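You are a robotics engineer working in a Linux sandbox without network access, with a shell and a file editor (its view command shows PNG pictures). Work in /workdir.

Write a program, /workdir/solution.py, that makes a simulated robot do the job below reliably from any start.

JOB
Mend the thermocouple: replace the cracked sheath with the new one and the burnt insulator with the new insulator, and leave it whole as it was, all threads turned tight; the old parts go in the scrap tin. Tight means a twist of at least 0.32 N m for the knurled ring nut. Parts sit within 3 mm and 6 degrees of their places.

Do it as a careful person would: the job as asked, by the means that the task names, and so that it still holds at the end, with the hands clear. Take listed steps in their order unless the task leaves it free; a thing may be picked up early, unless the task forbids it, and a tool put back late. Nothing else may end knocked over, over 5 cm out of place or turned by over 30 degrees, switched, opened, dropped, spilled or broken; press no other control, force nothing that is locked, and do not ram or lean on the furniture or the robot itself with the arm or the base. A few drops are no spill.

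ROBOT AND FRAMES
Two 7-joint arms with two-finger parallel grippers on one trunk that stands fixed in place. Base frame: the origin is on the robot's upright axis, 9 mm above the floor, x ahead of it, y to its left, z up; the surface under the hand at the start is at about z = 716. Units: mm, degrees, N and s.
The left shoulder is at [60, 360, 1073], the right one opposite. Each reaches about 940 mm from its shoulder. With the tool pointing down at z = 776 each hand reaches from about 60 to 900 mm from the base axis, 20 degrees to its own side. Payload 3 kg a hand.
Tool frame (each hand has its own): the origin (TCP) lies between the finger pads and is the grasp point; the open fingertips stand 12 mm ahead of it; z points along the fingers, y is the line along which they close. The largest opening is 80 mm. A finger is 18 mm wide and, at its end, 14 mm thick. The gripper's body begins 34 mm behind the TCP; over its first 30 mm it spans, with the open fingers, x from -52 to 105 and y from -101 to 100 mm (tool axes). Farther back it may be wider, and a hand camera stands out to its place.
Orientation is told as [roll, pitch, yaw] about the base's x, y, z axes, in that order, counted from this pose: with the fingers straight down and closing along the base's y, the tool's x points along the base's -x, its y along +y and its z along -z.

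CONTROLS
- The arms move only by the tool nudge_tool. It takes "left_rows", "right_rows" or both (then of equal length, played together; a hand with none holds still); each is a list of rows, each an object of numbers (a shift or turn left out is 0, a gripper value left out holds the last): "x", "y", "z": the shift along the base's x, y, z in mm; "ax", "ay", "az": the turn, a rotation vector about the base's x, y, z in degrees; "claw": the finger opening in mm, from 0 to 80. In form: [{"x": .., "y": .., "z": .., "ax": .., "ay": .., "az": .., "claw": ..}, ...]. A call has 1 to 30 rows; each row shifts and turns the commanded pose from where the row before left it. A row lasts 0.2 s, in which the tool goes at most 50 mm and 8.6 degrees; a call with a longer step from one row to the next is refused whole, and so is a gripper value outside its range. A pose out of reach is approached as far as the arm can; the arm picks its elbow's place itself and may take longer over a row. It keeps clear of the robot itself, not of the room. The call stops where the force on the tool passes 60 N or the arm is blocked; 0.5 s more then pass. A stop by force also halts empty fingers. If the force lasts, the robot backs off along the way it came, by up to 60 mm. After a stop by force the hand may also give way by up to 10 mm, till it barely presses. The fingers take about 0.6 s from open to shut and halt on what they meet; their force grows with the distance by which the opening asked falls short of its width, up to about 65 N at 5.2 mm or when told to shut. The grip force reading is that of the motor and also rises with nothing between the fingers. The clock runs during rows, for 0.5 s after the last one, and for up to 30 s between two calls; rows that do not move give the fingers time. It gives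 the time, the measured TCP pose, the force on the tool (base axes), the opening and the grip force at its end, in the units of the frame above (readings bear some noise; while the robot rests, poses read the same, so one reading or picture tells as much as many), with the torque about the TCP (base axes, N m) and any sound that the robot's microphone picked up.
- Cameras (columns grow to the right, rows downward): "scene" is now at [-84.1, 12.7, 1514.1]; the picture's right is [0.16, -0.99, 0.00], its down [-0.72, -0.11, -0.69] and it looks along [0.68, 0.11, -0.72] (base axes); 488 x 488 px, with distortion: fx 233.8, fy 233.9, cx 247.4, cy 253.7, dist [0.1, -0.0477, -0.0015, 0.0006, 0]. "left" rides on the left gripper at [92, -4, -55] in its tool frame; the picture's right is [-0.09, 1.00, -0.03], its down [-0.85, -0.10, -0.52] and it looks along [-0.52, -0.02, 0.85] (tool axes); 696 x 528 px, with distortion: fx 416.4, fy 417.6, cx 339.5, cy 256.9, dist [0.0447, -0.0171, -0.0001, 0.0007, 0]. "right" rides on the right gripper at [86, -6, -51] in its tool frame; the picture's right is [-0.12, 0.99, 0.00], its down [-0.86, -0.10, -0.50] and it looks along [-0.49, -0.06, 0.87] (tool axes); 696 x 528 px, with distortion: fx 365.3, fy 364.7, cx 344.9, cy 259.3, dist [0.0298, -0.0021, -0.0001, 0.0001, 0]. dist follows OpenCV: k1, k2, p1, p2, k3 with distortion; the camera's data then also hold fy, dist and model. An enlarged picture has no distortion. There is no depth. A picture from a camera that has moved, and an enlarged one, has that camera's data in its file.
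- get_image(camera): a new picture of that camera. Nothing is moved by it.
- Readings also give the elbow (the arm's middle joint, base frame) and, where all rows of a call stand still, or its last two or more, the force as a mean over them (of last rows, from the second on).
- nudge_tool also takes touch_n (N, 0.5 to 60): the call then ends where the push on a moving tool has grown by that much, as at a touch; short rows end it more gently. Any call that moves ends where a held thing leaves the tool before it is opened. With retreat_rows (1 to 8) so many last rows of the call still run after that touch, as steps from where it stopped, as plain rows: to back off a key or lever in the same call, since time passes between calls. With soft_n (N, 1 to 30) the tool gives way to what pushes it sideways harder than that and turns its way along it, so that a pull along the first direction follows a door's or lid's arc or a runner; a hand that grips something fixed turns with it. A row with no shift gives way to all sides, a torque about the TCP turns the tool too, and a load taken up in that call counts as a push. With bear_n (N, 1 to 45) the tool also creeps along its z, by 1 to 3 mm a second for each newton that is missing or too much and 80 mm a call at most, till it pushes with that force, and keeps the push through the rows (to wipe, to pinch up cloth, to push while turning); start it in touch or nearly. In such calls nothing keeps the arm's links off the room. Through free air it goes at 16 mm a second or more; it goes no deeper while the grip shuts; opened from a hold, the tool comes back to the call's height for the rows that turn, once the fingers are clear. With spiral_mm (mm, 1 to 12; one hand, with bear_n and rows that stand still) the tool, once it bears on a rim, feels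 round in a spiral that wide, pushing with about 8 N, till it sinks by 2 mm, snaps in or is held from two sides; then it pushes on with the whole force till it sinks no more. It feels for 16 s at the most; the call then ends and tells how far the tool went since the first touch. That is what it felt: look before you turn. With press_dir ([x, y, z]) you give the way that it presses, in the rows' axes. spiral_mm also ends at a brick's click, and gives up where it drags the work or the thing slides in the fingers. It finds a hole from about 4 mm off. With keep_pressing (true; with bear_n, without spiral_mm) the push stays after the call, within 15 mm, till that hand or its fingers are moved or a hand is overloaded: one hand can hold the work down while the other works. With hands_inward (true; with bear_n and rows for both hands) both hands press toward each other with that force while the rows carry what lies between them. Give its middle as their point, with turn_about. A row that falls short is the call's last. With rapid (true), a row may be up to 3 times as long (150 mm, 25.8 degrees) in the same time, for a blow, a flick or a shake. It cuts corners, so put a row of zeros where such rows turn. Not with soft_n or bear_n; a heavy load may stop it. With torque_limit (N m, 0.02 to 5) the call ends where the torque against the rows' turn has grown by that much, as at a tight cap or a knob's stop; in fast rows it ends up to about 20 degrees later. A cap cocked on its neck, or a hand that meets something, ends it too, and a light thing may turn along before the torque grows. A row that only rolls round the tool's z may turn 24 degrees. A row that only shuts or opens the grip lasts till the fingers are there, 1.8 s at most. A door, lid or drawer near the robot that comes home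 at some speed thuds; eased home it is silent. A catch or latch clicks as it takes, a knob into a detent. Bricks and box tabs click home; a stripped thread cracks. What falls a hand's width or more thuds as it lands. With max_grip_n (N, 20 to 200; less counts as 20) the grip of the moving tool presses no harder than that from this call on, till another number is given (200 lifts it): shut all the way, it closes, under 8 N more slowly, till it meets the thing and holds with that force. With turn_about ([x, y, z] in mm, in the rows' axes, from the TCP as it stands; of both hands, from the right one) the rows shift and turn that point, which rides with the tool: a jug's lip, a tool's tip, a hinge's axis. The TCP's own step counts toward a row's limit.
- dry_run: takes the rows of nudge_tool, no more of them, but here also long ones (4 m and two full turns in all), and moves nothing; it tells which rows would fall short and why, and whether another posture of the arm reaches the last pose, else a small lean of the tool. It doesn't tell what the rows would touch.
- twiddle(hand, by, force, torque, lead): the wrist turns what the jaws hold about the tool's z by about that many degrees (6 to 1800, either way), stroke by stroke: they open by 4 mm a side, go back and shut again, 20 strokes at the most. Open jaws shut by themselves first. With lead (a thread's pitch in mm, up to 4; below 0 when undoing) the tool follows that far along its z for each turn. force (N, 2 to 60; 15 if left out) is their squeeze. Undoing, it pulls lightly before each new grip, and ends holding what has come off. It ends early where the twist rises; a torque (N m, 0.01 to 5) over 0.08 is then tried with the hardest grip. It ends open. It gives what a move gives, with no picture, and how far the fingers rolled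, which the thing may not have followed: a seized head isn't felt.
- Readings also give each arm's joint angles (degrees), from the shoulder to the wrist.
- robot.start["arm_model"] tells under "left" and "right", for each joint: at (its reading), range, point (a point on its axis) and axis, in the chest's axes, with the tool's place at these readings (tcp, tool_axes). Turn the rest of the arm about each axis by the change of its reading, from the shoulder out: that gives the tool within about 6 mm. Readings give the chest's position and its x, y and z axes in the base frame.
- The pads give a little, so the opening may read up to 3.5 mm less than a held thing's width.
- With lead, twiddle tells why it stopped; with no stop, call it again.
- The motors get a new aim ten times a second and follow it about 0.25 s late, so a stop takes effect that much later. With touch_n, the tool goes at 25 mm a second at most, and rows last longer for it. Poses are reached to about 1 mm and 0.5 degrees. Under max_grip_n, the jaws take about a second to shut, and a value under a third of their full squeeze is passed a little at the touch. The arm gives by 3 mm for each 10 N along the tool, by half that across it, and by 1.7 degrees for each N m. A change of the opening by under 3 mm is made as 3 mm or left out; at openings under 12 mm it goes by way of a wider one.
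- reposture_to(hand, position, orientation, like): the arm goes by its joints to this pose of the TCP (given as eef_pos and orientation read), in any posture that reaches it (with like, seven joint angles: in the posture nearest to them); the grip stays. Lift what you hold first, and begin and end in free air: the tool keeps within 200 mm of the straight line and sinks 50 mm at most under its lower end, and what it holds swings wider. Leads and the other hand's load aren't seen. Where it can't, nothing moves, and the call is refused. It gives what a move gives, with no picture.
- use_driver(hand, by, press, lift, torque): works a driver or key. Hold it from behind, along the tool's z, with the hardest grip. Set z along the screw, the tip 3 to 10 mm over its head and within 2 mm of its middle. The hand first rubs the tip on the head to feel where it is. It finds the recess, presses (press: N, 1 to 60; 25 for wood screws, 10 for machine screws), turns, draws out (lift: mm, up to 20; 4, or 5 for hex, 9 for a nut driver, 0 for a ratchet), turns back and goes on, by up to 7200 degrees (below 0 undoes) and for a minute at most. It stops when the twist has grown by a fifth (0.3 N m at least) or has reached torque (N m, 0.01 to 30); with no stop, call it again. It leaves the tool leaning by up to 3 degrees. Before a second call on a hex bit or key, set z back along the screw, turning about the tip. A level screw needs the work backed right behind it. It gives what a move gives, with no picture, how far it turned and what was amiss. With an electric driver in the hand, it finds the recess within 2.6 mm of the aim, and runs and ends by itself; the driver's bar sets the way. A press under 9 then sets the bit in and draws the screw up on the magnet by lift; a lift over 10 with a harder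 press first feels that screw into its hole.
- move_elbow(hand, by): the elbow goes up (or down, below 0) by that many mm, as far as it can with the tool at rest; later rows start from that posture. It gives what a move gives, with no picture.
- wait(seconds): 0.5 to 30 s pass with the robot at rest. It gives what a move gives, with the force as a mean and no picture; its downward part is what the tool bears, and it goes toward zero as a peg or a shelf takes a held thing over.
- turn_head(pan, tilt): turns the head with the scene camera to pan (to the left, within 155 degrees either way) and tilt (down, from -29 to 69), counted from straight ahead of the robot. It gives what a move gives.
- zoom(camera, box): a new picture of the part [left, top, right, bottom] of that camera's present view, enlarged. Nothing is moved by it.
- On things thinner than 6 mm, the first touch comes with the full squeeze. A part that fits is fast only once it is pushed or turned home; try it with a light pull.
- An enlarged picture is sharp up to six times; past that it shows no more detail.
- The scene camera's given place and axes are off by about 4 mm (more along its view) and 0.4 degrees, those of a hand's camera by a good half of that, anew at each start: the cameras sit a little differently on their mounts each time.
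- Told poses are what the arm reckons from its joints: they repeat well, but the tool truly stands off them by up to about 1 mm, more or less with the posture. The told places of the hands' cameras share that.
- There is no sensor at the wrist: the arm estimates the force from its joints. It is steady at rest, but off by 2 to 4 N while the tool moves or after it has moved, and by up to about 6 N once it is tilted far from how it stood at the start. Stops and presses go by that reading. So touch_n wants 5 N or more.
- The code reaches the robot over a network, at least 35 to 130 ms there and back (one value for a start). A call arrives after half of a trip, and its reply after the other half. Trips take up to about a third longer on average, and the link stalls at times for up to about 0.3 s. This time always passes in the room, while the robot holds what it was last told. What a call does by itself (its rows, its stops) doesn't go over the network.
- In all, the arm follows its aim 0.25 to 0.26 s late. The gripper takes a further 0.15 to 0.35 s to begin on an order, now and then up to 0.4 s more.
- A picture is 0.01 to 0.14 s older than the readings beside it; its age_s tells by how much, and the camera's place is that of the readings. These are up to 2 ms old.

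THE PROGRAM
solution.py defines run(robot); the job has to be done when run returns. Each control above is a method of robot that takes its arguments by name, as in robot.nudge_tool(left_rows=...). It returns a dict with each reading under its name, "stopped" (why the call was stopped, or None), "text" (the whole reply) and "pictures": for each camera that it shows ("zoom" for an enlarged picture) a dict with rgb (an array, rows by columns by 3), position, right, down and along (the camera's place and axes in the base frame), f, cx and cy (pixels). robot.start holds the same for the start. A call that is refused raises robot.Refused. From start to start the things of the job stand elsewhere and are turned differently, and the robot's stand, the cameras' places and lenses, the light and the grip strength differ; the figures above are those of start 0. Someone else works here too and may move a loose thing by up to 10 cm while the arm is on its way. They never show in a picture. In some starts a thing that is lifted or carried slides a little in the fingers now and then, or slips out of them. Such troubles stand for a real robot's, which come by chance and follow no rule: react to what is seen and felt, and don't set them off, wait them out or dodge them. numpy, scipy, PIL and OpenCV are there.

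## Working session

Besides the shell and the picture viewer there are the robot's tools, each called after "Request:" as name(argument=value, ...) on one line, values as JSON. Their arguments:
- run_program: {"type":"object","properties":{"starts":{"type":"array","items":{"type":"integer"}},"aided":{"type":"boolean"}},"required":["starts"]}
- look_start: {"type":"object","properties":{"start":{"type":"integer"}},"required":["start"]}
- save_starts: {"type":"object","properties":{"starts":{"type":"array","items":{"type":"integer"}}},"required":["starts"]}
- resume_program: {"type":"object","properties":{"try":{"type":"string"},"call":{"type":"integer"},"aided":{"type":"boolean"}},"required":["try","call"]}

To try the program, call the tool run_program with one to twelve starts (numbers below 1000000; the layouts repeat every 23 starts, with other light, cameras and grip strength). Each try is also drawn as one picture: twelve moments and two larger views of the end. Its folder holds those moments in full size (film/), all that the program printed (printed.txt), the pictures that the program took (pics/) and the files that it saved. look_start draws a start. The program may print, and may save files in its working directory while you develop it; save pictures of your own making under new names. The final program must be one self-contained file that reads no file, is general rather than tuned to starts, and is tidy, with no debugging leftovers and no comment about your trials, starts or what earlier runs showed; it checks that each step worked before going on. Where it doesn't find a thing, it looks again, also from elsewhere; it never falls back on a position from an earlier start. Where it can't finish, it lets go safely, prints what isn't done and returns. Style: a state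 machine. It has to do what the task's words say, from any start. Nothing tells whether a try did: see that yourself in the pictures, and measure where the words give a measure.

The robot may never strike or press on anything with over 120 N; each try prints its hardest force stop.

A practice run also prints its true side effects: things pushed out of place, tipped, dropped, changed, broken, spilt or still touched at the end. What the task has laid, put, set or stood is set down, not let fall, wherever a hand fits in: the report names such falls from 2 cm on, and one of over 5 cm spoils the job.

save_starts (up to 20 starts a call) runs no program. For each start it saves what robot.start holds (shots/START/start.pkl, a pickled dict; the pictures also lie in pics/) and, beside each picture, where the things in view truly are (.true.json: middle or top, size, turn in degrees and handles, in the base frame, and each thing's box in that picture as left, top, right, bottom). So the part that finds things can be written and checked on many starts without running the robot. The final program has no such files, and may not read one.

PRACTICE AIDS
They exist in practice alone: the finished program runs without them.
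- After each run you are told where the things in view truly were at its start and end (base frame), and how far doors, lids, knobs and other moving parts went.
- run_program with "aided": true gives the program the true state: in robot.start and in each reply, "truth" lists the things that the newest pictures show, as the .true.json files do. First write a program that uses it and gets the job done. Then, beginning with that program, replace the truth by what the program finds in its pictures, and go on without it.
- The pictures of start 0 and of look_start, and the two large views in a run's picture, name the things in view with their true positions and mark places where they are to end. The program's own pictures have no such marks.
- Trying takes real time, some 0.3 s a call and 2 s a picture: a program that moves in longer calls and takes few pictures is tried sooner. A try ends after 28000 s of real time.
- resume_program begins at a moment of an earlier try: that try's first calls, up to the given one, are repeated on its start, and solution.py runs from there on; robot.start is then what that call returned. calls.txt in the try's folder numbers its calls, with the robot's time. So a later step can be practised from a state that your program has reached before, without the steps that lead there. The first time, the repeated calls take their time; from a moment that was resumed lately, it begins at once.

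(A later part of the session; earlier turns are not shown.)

```bash
cd /workdir && wc -l src/*.py dev/*.py && cat src/1_geometry.py src/2_arm.py
```

```text
   75 src/1_geometry.py
  216 src/2_arm.py
  141 src/3_camera.py
  277 src/4_shapes.py
  299 src/5_survey.py
  160 src/6_bench.py
  209 src/7_planner.py
  322 src/8_worker.py
  225 src/9_job.py
   32 dev/collect.py
   57 dev/log.py
   20 dev/rec.py
 2033 total
"""Mends a thermocouple: new sheath, new insulator, old parts into the scrap tin.

The job is a state machine (class Job, at the end). Before it come its tools: the arms'
kinematics and motion, the cameras, an outline fitter for turned parts, a survey of the
bench, and a planner that chooses hand and grip for each move of a part.

Lengths are in mm, angles in degrees, places in the base frame. A hand's pose is the middle
of its pads, a heading and a lean: the fingers lean from straight down toward the heading,
and the hand's camera is on the side that the heading points to.
"""
import collections
import contextlib
import copy
import itertools
from dataclasses import dataclass, replace
from enum import Enum, auto

import cv2
import numpy as np
from scipy.spatial.transform import Rotation

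UP = np.array([0.0, 0.0, 1.0])
SIDES = ("left", "right")


class Setback(Exception):
    """A step did not work out; the job takes stock and tries again."""


# ----------------------------------------------------------------------------- geometry

def unit(v):
    return v / np.maximum(np.linalg.norm(v, axis=-1, keepdims=True), 1e-9)


def wrap(angle):
    return (angle + 180.0) % 360.0 - 180.0


def bearing(v):
    return float(np.degrees(np.arctan2(v[1], v[0])))


def level(heading):
    """The level unit vector(s) at a heading."""
    a = np.radians(heading)
    return np.stack([np.cos(a), np.sin(a), np.zeros_like(a)], axis=-1)


def at_height(point, z):
    return np.array([point[0], point[1], z], float)


def turn(rotation_vector):
    return Rotation.from_rotvec(rotation_vector, degrees=True).as_matrix()


def turn_between(start, end):
    return Rotation.from_matrix(end @ np.swapaxes(start, -1, -2)).as_rotvec(degrees=True)


def attitude(heading, lean):
    """The tool's axes (as columns) at a heading and a lean; the jaws always close level."""
    heading, lean = np.broadcast_arrays(np.asarray(heading, float), np.radians(lean))
    ahead, sin, cos = level(heading), np.sin(lean)[..., None], np.cos(lean)[..., None]
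    x, z = cos * ahead + sin * UP, sin * ahead - cos * UP
    return np.stack([x, np.cross(z, x), z], axis=-1)


def box_surface(low, high, step):
    """Points that cover the faces of a box."""
    ticks = [np.linspace(a, b, int(np.ceil((b - a) / step)) + 1) for a, b in zip(low, high)]
    grid = np.stack(np.meshgrid(*ticks), axis=-1).reshape(-1, 3)
    return grid[(np.isclose(grid, low) | np.isclose(grid, high)).any(axis=1)]


# ----------------------------------------------------------------------------- arms

PAD_AHEAD = 3.5  # from the TCP to the middle of the pads
TOOL_DOWN = np.diag([-1.0, 1.0, -1.0])
AT_ORIGIN = np.zeros(3), np.eye(3)

# The hand as boxes in tool axes, from the middle of the pads. A finger's y counts from its pad.
FINGER_BOXES = [((-9, 0, -9), (9, 14, 7.5)), ((-10, 8, -18), (10, 20, -9)),
                ((-11, 11, -38), (11, 26, -18))]
HAND_BOXES = [((-18, -101, -104), (18, 101, -38.5)), ((-52, -20, -86), (-29, 20, -49.5)),
              ((-44, -88, -170), (44, 88, -115))]
CAMERA_OUTLINE = [(32, -94), (80, -72), (77, -65.5), (97, -52.5), (112, -72.5), (92, -85.5)]


def hand_points(*gaps):
    """Points on the hand's skin, in tool axes, with the fingers at each of the gaps."""
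    finger = np.vstack([box_surface(*box, 5) + [0, gap / 2, 0]
                        for box in FINGER_BOXES for gap in gaps])
    body = [box_surface(*box, step) for box, step in zip(HAND_BOXES, (8.5, 7, 18))]
    rim = np.vstack([np.linspace(a, b, 6) for a, b in zip(CAMERA_OUTLINE, CAMERA_OUTLINE[1:])])
    camera = [np.insert(rim, 1, y, axis=1) for y in np.linspace(-13, 13, 5)]
    return np.vstack([finger, finger * [1, -1, 1], *body, *camera]).astype(np.float32)


class Chain:
    """An arm's kinematics, for many postures (rows of joint angles) at once."""

    def __init__(self, start, side):
        model, chest = start["arm_model"][side], np.array(start["chest position"])
        self.rest = np.array(model["at"])
        self.low, self.high = np.array(model["range"]).T
        self.points = np.array(model["point"]) + chest
        self.axes = unit(np.array(model["axis"]))
        self.tool = np.array(model["tool_axes"]).T
        self.pad = np.array(model["tcp"]) + chest + PAD_AHEAD * self.tool[:, 2]
        self.shoulder = self.points[0]
        self.inward = -1.0 if side == "left" else 1.0

    def forward(self, q):
        """The pads' place, the tool's axes, and each joint's point and axis."""
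        rot, shift = np.tile(np.eye(3), (len(q), 1, 1)), np.zeros((len(q), 3))
        points, axes = [], []
        for point, axis, angle in zip(self.points, self.axes, np.radians(q - self.rest).T):
            points.append(rot @ point + shift)
            axes.append(rot @ axis)
            k, angle = np.cross(np.eye(3), axis), angle[:, None, None]
            rot = rot @ (np.eye(3) + np.sin(angle) * k + (1 - np.cos(angle)) * (k @ k))
            shift = points[-1] - rot @ point
        return rot @ self.pad + shift, rot @ self.tool, np.stack(points, 1), np.stack(axes, 1)

    def solve(self, pad, tool, q, steps=5):
        """The postures near q that reach the poses, and which of them really do."""
        for step in range(steps + 1):
            at, axes_now, points, axes = self.forward(q)
            error = np.hstack([(pad - at) / 300, np.radians(turn_between(axes_now, tool))])
            reached = np.linalg.norm(error, axis=1) < 3e-3
            if step == steps or reached.all():
                return q, reached
            jt = np.concatenate([np.cross(axes, at[:, None] - points) / 300, axes], axis=2)
            normal = np.swapaxes(jt, 1, 2) @ jt + 1e-3 * np.eye(6)
            change = np.degrees(jt @ np.linalg.solve(normal, error[..., None]))[..., 0]
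            change *= 25 / np.maximum(np.abs(change).max(axis=1, keepdims=True), 25)
            q = np.clip(q + change, self.low + 3, self.high - 3)

    def strain(self, q):
        """How awkward postures are: near a joint's end, stretched, or with a straight wrist."""
        room = np.minimum(q - self.low, self.high - q)
        return ((np.maximum(25 - room, 0) / 12) ** 2).sum(axis=1) + (q[:, 2] / 60) ** 2 \
            + (np.maximum(55 - q[:, 3], 0) / 14) ** 2 + np.maximum(15 - q[:, 5], 0) / 15

    def postures(self, pad, tool):
        """The easiest elbow-up posture for each pose, and its strain (inf: out of reach)."""
        wrists = list(itertools.product((0, 90, -90), (-160, -70, 20, 100)))
        seeds = np.tile([[0.0, 50, 0, 90, a, 35, b] for a, b in wrists], (len(pad), 1))
        pad, tool = np.repeat(pad, len(wrists), axis=0), np.repeat(tool, len(wrists), axis=0)
        out = pad - self.shoulder
        seeds[:, 0] = np.degrees(np.arctan2(out[:, 1], out[:, 0])) * self.axes[0, 2]
        q, reached = self.solve(pad, tool, seeds, steps=14)
        strain = np.where(reached, self.strain(q), np.inf).reshape(-1, len(wrists))
        best = strain.argmin(axis=1)
        return q[np.arange(len(best)) * len(wrists) + best], strain.min(axis=1)

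    def may_reach(self, pad, tool):
        """A quick test that no pose within reach fails."""
        return np.linalg.norm(pad - 210 * tool[:, 2] - self.shoulder) < 810

    def wrist_skin(self, q):
        """Points on the undersides of four balls that hold the forearm and the wrist."""
        pad, tool, points, axes = self.forward(q)
        elbow, wrist, bulge = points[:, 3], points[:, 4], 70 * self.inward * axes[:, 5]
        forearm = 0.75 * wrist + 0.25 * elbow
        balls = np.stack([pad - 210 * tool[..., 2], wrist, wrist + bulge, forearm + bulge], axis=1)
        ring = level(np.arange(0.0, 360, 30))
        bowl = 60 * unit(np.vstack([ring, ring - UP, ring - 2.5 * UP, -UP]))
        return (balls[:, :, None] + bowl).reshape(len(q), -1, 3)


class Hand:
    """Moves one hand, and keeps track of the pose that it was last told."""

    def __init__(self, robot, side):
        self.robot, self.side = robot, side
        self.reply = robot.start
        self.chain = Chain(robot.start, side)
        self.camera = Camera(self, robot.start["pictures"][side])
        self.aim = self.pose()
        self.aim_is_sure = True
        self.load = self.load_pose = self.grip = None
        self.is_parked = False

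    def read(self, name):
        return np.array(self.reply[f"{self.side}_{name}"], float)

    def pose(self):
        """The measured place of the pads, and the tool's axes."""
        tool = Rotation.from_euler("xyz", self.read("orientation"), degrees=True).as_matrix()
        tool = tool @ TOOL_DOWN
        return self.read("eef_pos") + PAD_AHEAD * tool[:, 2], tool

    def gap(self):
        return float(self.read("finger_gap"))

    def posture(self):
        return self.read("joint angles")

    def holds(self, part, body):
        """Notes that the hand has this part, and where the part is now."""
        self.load, self.load_pose = part, self.pose()
        part.where, part.body = Where.HELD, body

    def grips(self, body):
        """Whether the jaws stand as they do on that body."""
        return -4.0 < self.gap() - grip_width(body) < 1.5

    def load_at(self, pose):
        return self.load.body.carried(self.load_pose, pose)

    def skin(self, *gaps):
        """Points on the hand and on what it holds, in tool axes."""
        points = hand_points(self.gap(), *gaps)
        if self.load:
            points = np.vstack([points, self.load_at(AT_ORIGIN).skin()[::5]])
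        return points.astype(np.float32)

    def rows_through(self, poses, step=45.0, swing=8.0):
        """Rows from the aim through the poses, in tenths as the robot takes them."""
        rows = []
        for pad, tool in poses:
            count = int(np.ceil(max(np.linalg.norm(pad - self.aim[0]) / step,
                                    np.linalg.norm(turn_between(self.aim[1], tool)) / swing, 1)))
            for left in range(count, 0, -1):
                at, axes = self.aim
                spin = np.round(turn_between(axes, tool) / left, 1)
                swung = PAD_AHEAD * (turn(spin) @ axes - axes)[:, 2]
                shift = np.round((pad - at) / left - swung, 1)
                self.aim = at + shift + swung, turn(spin) @ axes
                rows.append(dict(zip(("x", "y", "z", "ax", "ay", "az"),
                                     map(float, (*shift, *spin)))))
        return rows

    def play(self, rows, **options):
        """Plays rows. Returns why they were stopped, or None."""
        for first in range(0, len(rows), 30):
            self.reply = self.robot.nudge_tool(**{f"{self.side}_rows": rows[first:first + 30]},
                                               **options)
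            if self.reply["stopped"]:
                self.aim, self.aim_is_sure = self.pose(), False
                break
        return self.reply["stopped"]

    def travel(self, poses, gap=None, step=45.0):
        """Goes through free air and comes to rest."""
        rows = self.rows_through(poses, step) + [{}]
        if gap is not None:
            rows[0]["claw"] = float(gap)
        stopped = self.play(rows)
        if stopped:
            raise Setback(f"the {self.side} hand was {stopped}")
        (at, axes), (pad, tool) = self.pose(), self.aim
        miss = np.linalg.norm(at - pad)
        if not self.aim_is_sure or miss > 1.5 or np.linalg.norm(turn_between(axes, tool)) > 1:
            self.aim, self.aim_is_sure = (at, axes), True
        if miss > 12:
            raise Setback(f"the {self.side} hand fell {miss:.0f} mm short")

    def feel(self, pad, force, step=5.0):
        """Goes to a place unless it touches something first. True if it got there."""
        start, tool = self.aim
        touched = self.play(self.rows_through([(pad, tool)], step), touch_n=force)
        if touched:
            way = unit(pad - start)
            self.aim = start + way * ((self.pose()[0] - start) @ way), tool
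        return not touched

    def shift(self, by, step=45.0):
        self.travel([(self.aim[0] + by, self.aim[1])], step=step)

    def set_gap(self, gap):
        self.play([{"claw": float(gap)}])
        return self.gap()

    def rest(self, seconds=0.5):
        self.reply = self.robot.wait(seconds=seconds)

    def reposture(self, pad, tool, q):
        """Goes by the joints to a pose in free air, in the posture q."""
        angles = Rotation.from_matrix(tool @ TOOL_DOWN).as_euler("xyz", degrees=True)
        self.reply = self.robot.reposture_to(
            hand=self.side, position=(pad - PAD_AHEAD * tool[:, 2]).tolist(),
            orientation=angles.tolist(), like=q.tolist())
        self.aim, self.aim_is_sure = (pad, tool), True
        if self.reply["stopped"] or np.linalg.norm(self.pose()[0] - pad) > 12:
            self.aim, self.aim_is_sure = self.pose(), False
            raise Setback(f"the {self.side} arm did not reach its posture")
```

```bash
cd /workdir && cat src/3_camera.py src/4_shapes.py
```

```text
# ----------------------------------------------------------------------------- cameras

class Camera:
    """A hand's camera. Its slip (shift and turn in tool axes) corrects the told mounting."""

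    def __init__(self, hand, picture):
        pad, tool = hand.pose()
        self.hand = hand
        self.place = tool.T @ (picture["position"] - pad)
        self.axes = tool.T @ np.column_stack([picture[k] for k in ("right", "down", "along")])
        self.f, self.centre = picture["f"], np.array([picture["cx"], picture["cy"]])
        self.size = np.array(picture["rgb"].shape[1::-1])
        self.slip = np.zeros(6)

    def look(self):
        side = self.hand.side
        return View(self.hand.robot.get_image(camera=side)["pictures"][side], self)

    def look_at(self, point, span):
        """An enlarged view that spans so many mm round a point."""
        pad, tool = self.hand.pose()
        ray = self.axes.T @ (tool.T @ (point - pad) - self.place)
        zoom = np.clip(self.size[1] * ray[2] / (self.f * span), 1.0, 6.0)
        half = self.size / (2 * zoom)
        middle = np.clip(self.centre + self.f * ray[:2] / ray[2], half, self.size - half)
        box = [int(round(v)) for v in (*(middle - half), *(middle + half))]
        return View(self.hand.robot.zoom(camera=self.hand.side, box=box)["pictures"]["zoom"], self)

    def standpoint(self, point, tool, distance):
        """Where the pads are when the camera sees a point at that distance, past any load."""
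        hand, slant = self.hand, np.radians(29)
        if hand.load:
            x, _, z = (hand.load_at(AT_ORIGIN).skin() - self.place).T
            slant = np.clip(np.arctan2(-x, z).min() - np.radians(12), np.radians(17), slant)
        sight = np.multiply.outer(distance, [-np.sin(slant), 0, np.cos(slant)])
        return point - (tool @ (self.place + sight)[..., None])[..., 0]


class View:
    """A picture without distortion, and the pose that it was taken from."""

    def __init__(self, picture, camera):
        self.camera = camera
        self.pad, self.tool = camera.hand.pose()
        self.gap = camera.hand.gap()
        self.told_place = np.array(picture["position"], float)
        self.told_axes = np.column_stack([picture[k] for k in ("right", "down", "along")])
        self.f, self.centre = picture["f"], np.array([picture["cx"], picture["cy"]])
        self.rgb = np.ascontiguousarray(picture["rgb"])
        if picture.get("dist") is not None:
            ideal = np.array([[self.f, 0, picture["cx"]], [0, self.f, picture["cy"]], [0, 0, 1]])
            real = ideal.copy()
            real[1, 1] = picture["fy"]
            self.rgb = cv2.undistort(self.rgb, real, np.array(picture["dist"], float), None, ideal)
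        self.tone = tone_of(self.rgb)
        self.open = self._past_fingers()
        self._blurred, self._grain = {}, {}

    def without(self, body):
        """The same view, with a body that is in the way left out."""
        other = copy.copy(self)
        rim = np.ones((2 * int(1.5 * self.pixels_per_mm(body.middle)) + 3,) * 2)
        other.open, other._grain = self.open & ~cv2.dilate(body.silhouette(self), rim), {}
        return other

    def place(self):
        return self.told_place + self.tool @ self.camera.slip[:3]

    def axes(self):
        return turn(self.tool @ self.camera.slip[3:]) @ self.told_axes

    def project(self, points):
        local = (points - self.place()) @ self.axes()
        return self.centre + self.f * local[..., :2] / np.maximum(local[..., 2:], 1.0)

    def rays(self, pixels):
        flat = (pixels - self.centre) / self.f
        return unit(np.concatenate([flat, np.ones_like(flat[..., :1])], axis=-1) @ self.axes().T)

    def pixels_per_mm(self, point):
        return self.f / max((point - self.place()) @ self.told_axes[:, 2], 1.0)

    def _past_fingers(self):
        """1 where the picture shows the room, 0 at its border and on the hand's own fingers."""
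        mask = np.zeros(self.rgb.shape[:2], np.uint8)
        mask[self.rgb.max(axis=2) > 0] = 1
        mask = cv2.erode(cv2.morphologyEx(mask, cv2.MORPH_CLOSE, np.ones((3, 3))), np.ones((7, 7)),
                         borderValue=0)
        for (low, high), sign in itertools.product(FINGER_BOXES, (1, -1)):
            corners = box_surface(np.subtract(low, 2), np.add(high, [3, 6, 3]), 99)
            corners = (corners + [0, self.gap / 2, 0]) * [1, sign, 1]
            pixels = self.project(self.pad + corners @ self.tool.T)
            cv2.fillConvexPoly(mask, cv2.convexHull(pixels.astype(np.int32)), 0)
        return mask

    def blurred(self, sigma):
        sigma = round(max(sigma, 0.7), 1)
        if sigma not in self._blurred:
            self._blurred[sigma] = cv2.GaussianBlur(self.tone, (0, 0), sigma)
        return self._blurred[sigma]

    def grain(self, sigma):
        """For each pixel, the direction of the edge there (as a doubled angle) and how clear."""
        sigma = round(max(sigma, 0.7), 1)
        if sigma not in self._grain:
            self._grain[sigma] = edge_grain(self.blurred(sigma), sigma) * self.open[..., None]
        return self._grain[sigma]

    def contrast(self):
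        """The tone less that of its surroundings."""
        small = cv2.resize(self.rgb, None, fx=1 / 6, fy=1 / 6, interpolation=cv2.INTER_AREA)
        small = cv2.medianBlur(small, 2 * int(min(self.f / 50, 40)) + 1)
        return self.tone - tone_of(cv2.resize(small, self.open.shape[::-1]))

    def sees(self, pixels):
        return pick(self.open, pixels) > 0


def tone_of(rgb):
    return np.log(rgb.astype(np.float32) + 20)


def edge_grain(blurred, sigma):
    gx, gy = (cv2.Sobel(blurred, cv2.CV_32F, *d, scale=sigma / 8) for d in ((1, 0), (0, 1)))
    xx, yy, xy = ((a * b).sum(axis=2) for a, b in ((gx, gx), (gy, gy), (gx, gy)))
    return np.dstack([xx - yy, 2 * xy]) / (xx + yy + 0.05 ** 2)[..., None]


def pick(image, pixels):
    """The image's values at the nearest pixels; outside it, those of its border."""
    column = np.clip(pixels[..., 0] + 0.5, 0, image.shape[1] - 1).astype(np.int32)
    row = np.clip(pixels[..., 1] + 0.5, 0, image.shape[0] - 1).astype(np.int32)
    return image.reshape(-1, *image.shape[2:]).take(row * image.shape[1] + column, axis=0)


def sample(image, pixels):
    """The image's values between its pixels, for a two-dimensional array of places."""
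    return cv2.remap(image, pixels.astype(np.float32), None, cv2.INTER_LINEAR,
                     borderMode=cv2.BORDER_REPLICATE)



# ----------------------------------------------------------------------------- shapes

class Turned:
    """A turned shape. Its profile is a list of (radius, height), from the foot up the outside."""

    def __init__(self, profile, at=(0.0, 0.0)):
        self.profile = np.array(profile, float)
        self.at = at_height(at, 0)
        self.radius, self.height = self.profile.max(axis=0)
        self.normals = unit(np.diff(self.profile, axis=0)[:, ::-1] * [1, -1])
        self.rings = np.vstack([np.linspace(a, b, int(np.linalg.norm(b - a) / 4) + 2)
                                for a, b in zip(self.profile, self.profile[1:])])
        self.hoops = self.at + np.array([r * level(np.arange(0.0, 360, 15)) + h * UP
                                         for r, h in self.rings])

    def edges(self, eye):
        """Points and directions along the rims and the flanks that face an eye."""
        eye = eye - self.at
        out, toward = np.hypot(*eye[:2]) + 1e-6, bearing(eye)
        points, directions = [], []
        for k, (r, h) in enumerate(self.profile):
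            angles = np.linspace(0, 360, int(10 * np.sqrt(r)), endpoint=False)
            rim = r * level(angles) + h * UP
            sight = unit(eye - rim)
            sight = np.column_stack([(sight * level(angles)).sum(axis=1), sight[:, 2]])
            faces = (sight @ self.normals[max(k - 1, 0):k + 1].T > 0.1).any(axis=1)
            points.append(rim[faces])
            directions.append(level(angles + 90)[faces])
        for (r0, h0), (r1, h1), (across, up) in zip(self.profile, self.profile[1:], self.normals):
            cosine = (r0 - up / across * (eye[2] - h0)) / out if across > 0.1 else 1.0
            count = int(np.hypot(r1 - r0, h1 - h0) / 2.5) if abs(cosine) < 1 else 0
            for sign in (1, -1) if count else ():
                side = level(toward + sign * np.degrees(np.arccos(cosine)))
                for part, piece in zip((points, directions),
                                       stitches(r0 * side + h0 * UP, r1 * side + h1 * UP, count)):
                    part.append(piece)
        return np.vstack(points) + self.at, np.vstack(directions)

    def hides(self, points, eye):
        """Which points it hides from an eye."""
        points, sight = points - self.at, eye - points
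        share = (self.rings[:, 1] - points[:, 2:]) / (sight[:, 2:] + 1e-9)
        passes = np.linalg.norm(points[:, None, :2] + share[..., None] * sight[:, None, :2], axis=2)
        return ((share > 1e-4) & (passes < self.rings[:, 0] - 0.1)).any(axis=1)

    def skin(self):
        return self.hoops.reshape(-1, 3)

    def pieces(self):
        """The shape cut into thin slices, each as the points of its two rims."""
        return np.concatenate([self.hoops[:-1], self.hoops[1:]], axis=1)


class Block:
    """A box that stands on the ground. With a wall's thickness, it is an open, rounded tin."""

    def __init__(self, width, length, height, wall=0.0):
        self.half, self.height, self.wall = np.array([width, length, 0]) / 2, height, wall
        self.radius = float(np.linalg.norm(self.half))

    def edges(self, eye):
        lines = []
        for heading in (0, 90, 180, 270):
            out, along = level(heading), level(heading + 90)
            middle, reach = out * self.half, abs(along @ self.half) - 4 * self.wall
            offsets = [self.height * UP]
            if (eye - middle) @ out > 0:
                offsets.append(0 * UP)
            if self.wall:
                offsets.append(self.height * UP - self.wall * out)
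            lines += [stitches(*middle + offset + np.outer([-reach, reach], along), int(reach / 3))
                      for offset in offsets]
        return tuple(np.vstack(part) for part in zip(*lines))

    def hides(self, points, eye):
        return np.zeros(len(points), bool)

    def skin(self):
        return box_surface(-self.half, self.half + self.height * UP, 999)


def stitches(start, end, count):
    """Points spread along a line, and the line's direction at each."""
    points = start + np.outer((np.arange(count) + 0.5) / count, end - start)
    return points, np.tile(unit(end - start), (count, 1))


@dataclass(frozen=True, eq=False)
class Body:
    """Shapes at a place: the middle of their foot, their axes, and their size along each."""
    shapes: tuple
    foot: np.ndarray
    axes: np.ndarray
    size: np.ndarray

    @property
    def height(self):
        return max(shape.height for shape in self.shapes) * self.size[2]

    @property
    def radius(self):
        return self.shapes[0].radius * self.size[0]

    @property
    def middle(self):
        return self.foot + self.axes[:, 2] * self.height / 2

    @property
    def tilt(self):
        return float(np.degrees(np.arccos(np.clip(self.axes[2, 2], -1, 1))))

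    def world(self, points):
        return self.foot + (points * self.size) @ self.axes.T

    def local(self, points):
        return (points - self.foot) @ self.axes / self.size

    def hides(self, point, view):
        return any(shape.hides(self.local(point[None]), self.local(view.place()))[0]
                   for shape in self.shapes)

    def silhouette(self, view):
        """A mask of where the body is in a view."""
        mask = np.zeros_like(view.open)
        for shape in self.shapes:
            pixels = np.round(view.project(self.world(shape.skin()))).astype(np.int32)
            cv2.fillConvexPoly(mask, cv2.convexHull(pixels), 1)
        return mask

    def skin(self):
        return self.world(np.vstack([shape.skin() for shape in self.shapes]))

    def edges(self, view):
        """The edges that a view shows, as points and directions in the body's own axes."""
        eye = self.local(view.place())
        points, directions = map(np.vstack, zip(*(shape.edges(eye) for shape in self.shapes)))
        seen = ~np.any([shape.hides(points, eye) for shape in self.shapes], axis=0)
        return points[seen], directions[seen]

    def outline(self, view, edges=None):
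        """The edges' pixels, and the directions across them."""
        points, directions = edges or self.edges(view)
        pixels = view.project(self.world(points))
        along = unit(view.project(self.world(points + 0.1 * directions)) - pixels)
        return pixels, along[:, ::-1] * [1, -1]

    def changed(self, change):
        """The body shifted (3 numbers), turned about its middle (3) and grown (3)."""
        spin = turn(change[3:6])
        foot = self.middle + change[:3] + spin @ (self.foot - self.middle)
        return Body(self.shapes, foot, spin @ self.axes, self.size * (1 + change[6:9]))

    def shifted(self, shift):
        return replace(self, foot=self.foot + shift)

    def carried(self, start, end):
        """Where the body is after a hand has carried it from one pose to another."""
        spin = end[1] @ start[1].T
        return replace(self, foot=end[0] + spin @ (self.foot - start[0]), axes=spin @ self.axes)


def standing(shapes, foot, scale, heading=0.0):
    return Body(tuple(shapes), np.array(foot, float), turn(heading * UP), scale * np.ones(3))


# The things at their nominal sizes; the true scale is measured on the thermocouple.
SEAT = 55.7  # the top of the threaded boss, where the sheath and the lowest insulator stand
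NUT_HOME = 46.3  # the foot of the tight nut
NUT = Turned([(17, 0), (20.4, 0), (21.6, 1), (21.6, 17.6), (20, 19.8), (13.5, 19.8)])
SHEATH = Turned([(9.5, 0), (15.7, 0), (15.7, 5), (11.9, 5), (11.9, 87), (11, 88.2), (0, 88.2)])
INSULATOR = Turned([(4.2, 0), (6.7, 0), (7.55, 0.9), (7.55, 21.8), (6.7, 22.7), (4.2, 22.7)])
WIRE = Turned([(2.85, SEAT), (2.85, 128.5), (1, 133), (0, 133)])
HEAD = Turned([(30.2, 5), (30.2, 33.9), (20.7, 42.4), (16.5, 42.4), (16.5, SEAT), (0, SEAT)])
CLAMPS = Turned([(47, 0), (47, 29), (0, 29)])  # the room that the head's clamps and gland take
PLATE = Block(85, 132, 5)
BOARD = Block(123, 189, 13.5)
PEGS = (*(Turned([(7.5, 13.5), (6.5, 30), (0, 30)], (31, y)) for y in (-43, 43)),
        *(Turned([(3, 13.5), (3, 23.5), (0, 23.5)], (-34, y)) for y in (-70, -23, 23, 70)))
TIN = Block(123, 175, 33, wall=3.5)
TIN_FLOOR = 4.0
SHEATH_ON_SIDE = 92.5  # its tilt when it lies on flange and tip
GRIPPED_RADIUS = {NUT: 21.6, SHEATH: 11.9, INSULATOR: 7.55}


def raised(shape, by):
    return Turned(shape.profile + [0, by])


WHOLE = (HEAD, raised(NUT, NUT_HOME), raised(SHEATH, SEAT))


# ----------------------------------------------------------------------------- fitting

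def freedom(shifts=(), turns=(), growths=()):
    """The changes that a fit may make, each as large as it is expected to be."""
    return np.array([np.pad(np.asarray(change, float), (3 * kind, 6 - 3 * kind))
                     for kind, changes in enumerate((shifts, turns, growths)) for change in changes])


def agreement(grain, across):
    """How well the picture's edges run the way that an outline does, from 0 to 1."""
    (a, b), (x, y) = np.moveaxis(grain, -1, 0), across.T
    clarity = np.sqrt(a * a + b * b) + 1e-6
    parallel = np.maximum(a * (x * x - y * y) + b * (2 * x * y), 0) / clarity
    return clarity * np.square(np.square(parallel))


def matches(body, views, shifts, blur):
    """How much of its outline the views show if the body is shifted so, from 0 to 1."""
    found, looked_for, whole = np.zeros(len(shifts)), 0.0, 1.0
    for view in views:
        pixels, across = body.outline(view)
        every = max(len(pixels) // 120, 1)
        pixels, across = pixels[::every], across[::every].astype(np.float32)
        moves = view.project(body.middle + shifts) - view.project(body.middle)
        moves, back = np.unique(np.round(moves) @ [1, 1j], return_inverse=True)
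        pixels = pixels + np.column_stack([moves.real, moves.imag])[:, None]
        grain = pick(view.grain(blur * view.pixels_per_mm(body.middle)), pixels)
        found = found + agreement(grain, across).sum(axis=1)[back]
        looked_for = looked_for + view.sees(pixels).sum(axis=1)[back]
        whole = max(whole, len(across))
    return found / np.maximum(looked_for, 0.4 * whole)


def match(body, views):
    return float(matches(body, views, np.zeros((1, 3)), 0.35)[0])


def search(body, views, reaches, step):
    """Shifts the body, within so much along each given direction, to where it matches best."""
    reaches = np.array(reaches, float)
    counts = np.round(np.linalg.norm(reaches, axis=1) / step).astype(int)
    grid = np.stack(np.meshgrid(*[np.arange(-n, n + 1) / max(n, 1) for n in counts]), axis=-1)
    shifts = grid.reshape(-1, len(reaches)) @ reaches
    scores = matches(body, views, shifts, 0.5 * step)
    return body.shifted(shifts[scores.argmax()]), float(scores.max())


def nearest_edges(view, pixels, across, reach):
    """How far across the outline the picture's edges lie, and how clear they are."""
    sigma = max(reach / 4, 0.8)
    steps = np.linspace(-reach - 1, reach + 1, 25)
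    tone = sample(view.blurred(sigma), pixels[:, None] + steps[:, None] * across[:, None])
    slope = np.linalg.norm(np.gradient(tone, steps, axis=1), axis=2) * sigma
    before, here, after = slope[:, :-2], slope[:, 1:-1], slope[:, 2:]
    clarity = np.where((here >= before) & (here > after), here ** 2 / (here ** 2 + 0.04 ** 2), 0)
    best = (clarity * here ** 0.25 * np.exp(-0.5 * (steps[1:-1] / reach) ** 2)).argmax(axis=1)
    before, here, after, clarity = (a[np.arange(len(best)), best]
                                    for a in (before, here, after, clarity))
    peak = 0.5 * (before - after) / np.minimum(before - 2 * here + after, -1e-9)
    return steps[best + 1] + np.clip(peak, -1, 1) * (steps[1] - steps[0]), clarity


def fit(body, views, changes, reach=2.0):
    """Draws the body's outline onto the edges in the views, by the changes allowed."""
    amounts, nudges = np.zeros(len(changes)), 0.01 * np.eye(len(changes))
    for width in np.geomspace(reach, 0.5, 6):
        now, slopes, misses, weights = body.changed(amounts @ changes), [], [], []
        nudged = [body.changed((amounts + nudge) @ changes) for nudge in nudges]
        for view in views:
            edges, span = now.edges(view), max(width * view.pixels_per_mm(now.middle), 1.5)
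            pixels, across = now.outline(view, edges)
            miss, clarity = nearest_edges(view, pixels, across, span)
            moves = np.array([view.project(other.world(edges[0])) for other in nudged]) - pixels
            slopes.append((moves * across).sum(axis=2).T / 0.01 / span)
            misses.append(miss / span)
            weights.append(clarity * view.sees(pixels))
        slopes, misses, weights = np.vstack(slopes), np.hstack(misses), np.hstack(weights)
        step = np.zeros(len(amounts))
        for _ in range(4):
            trust = 4 * weights / (1 + (3 * (misses - slopes @ step)) ** 2)
            step = np.linalg.solve(slopes.T * trust @ slopes + np.eye(len(amounts)),
                                   slopes.T * trust @ misses - amounts)
        amounts = amounts + step
    return body.changed(amounts @ changes)
```

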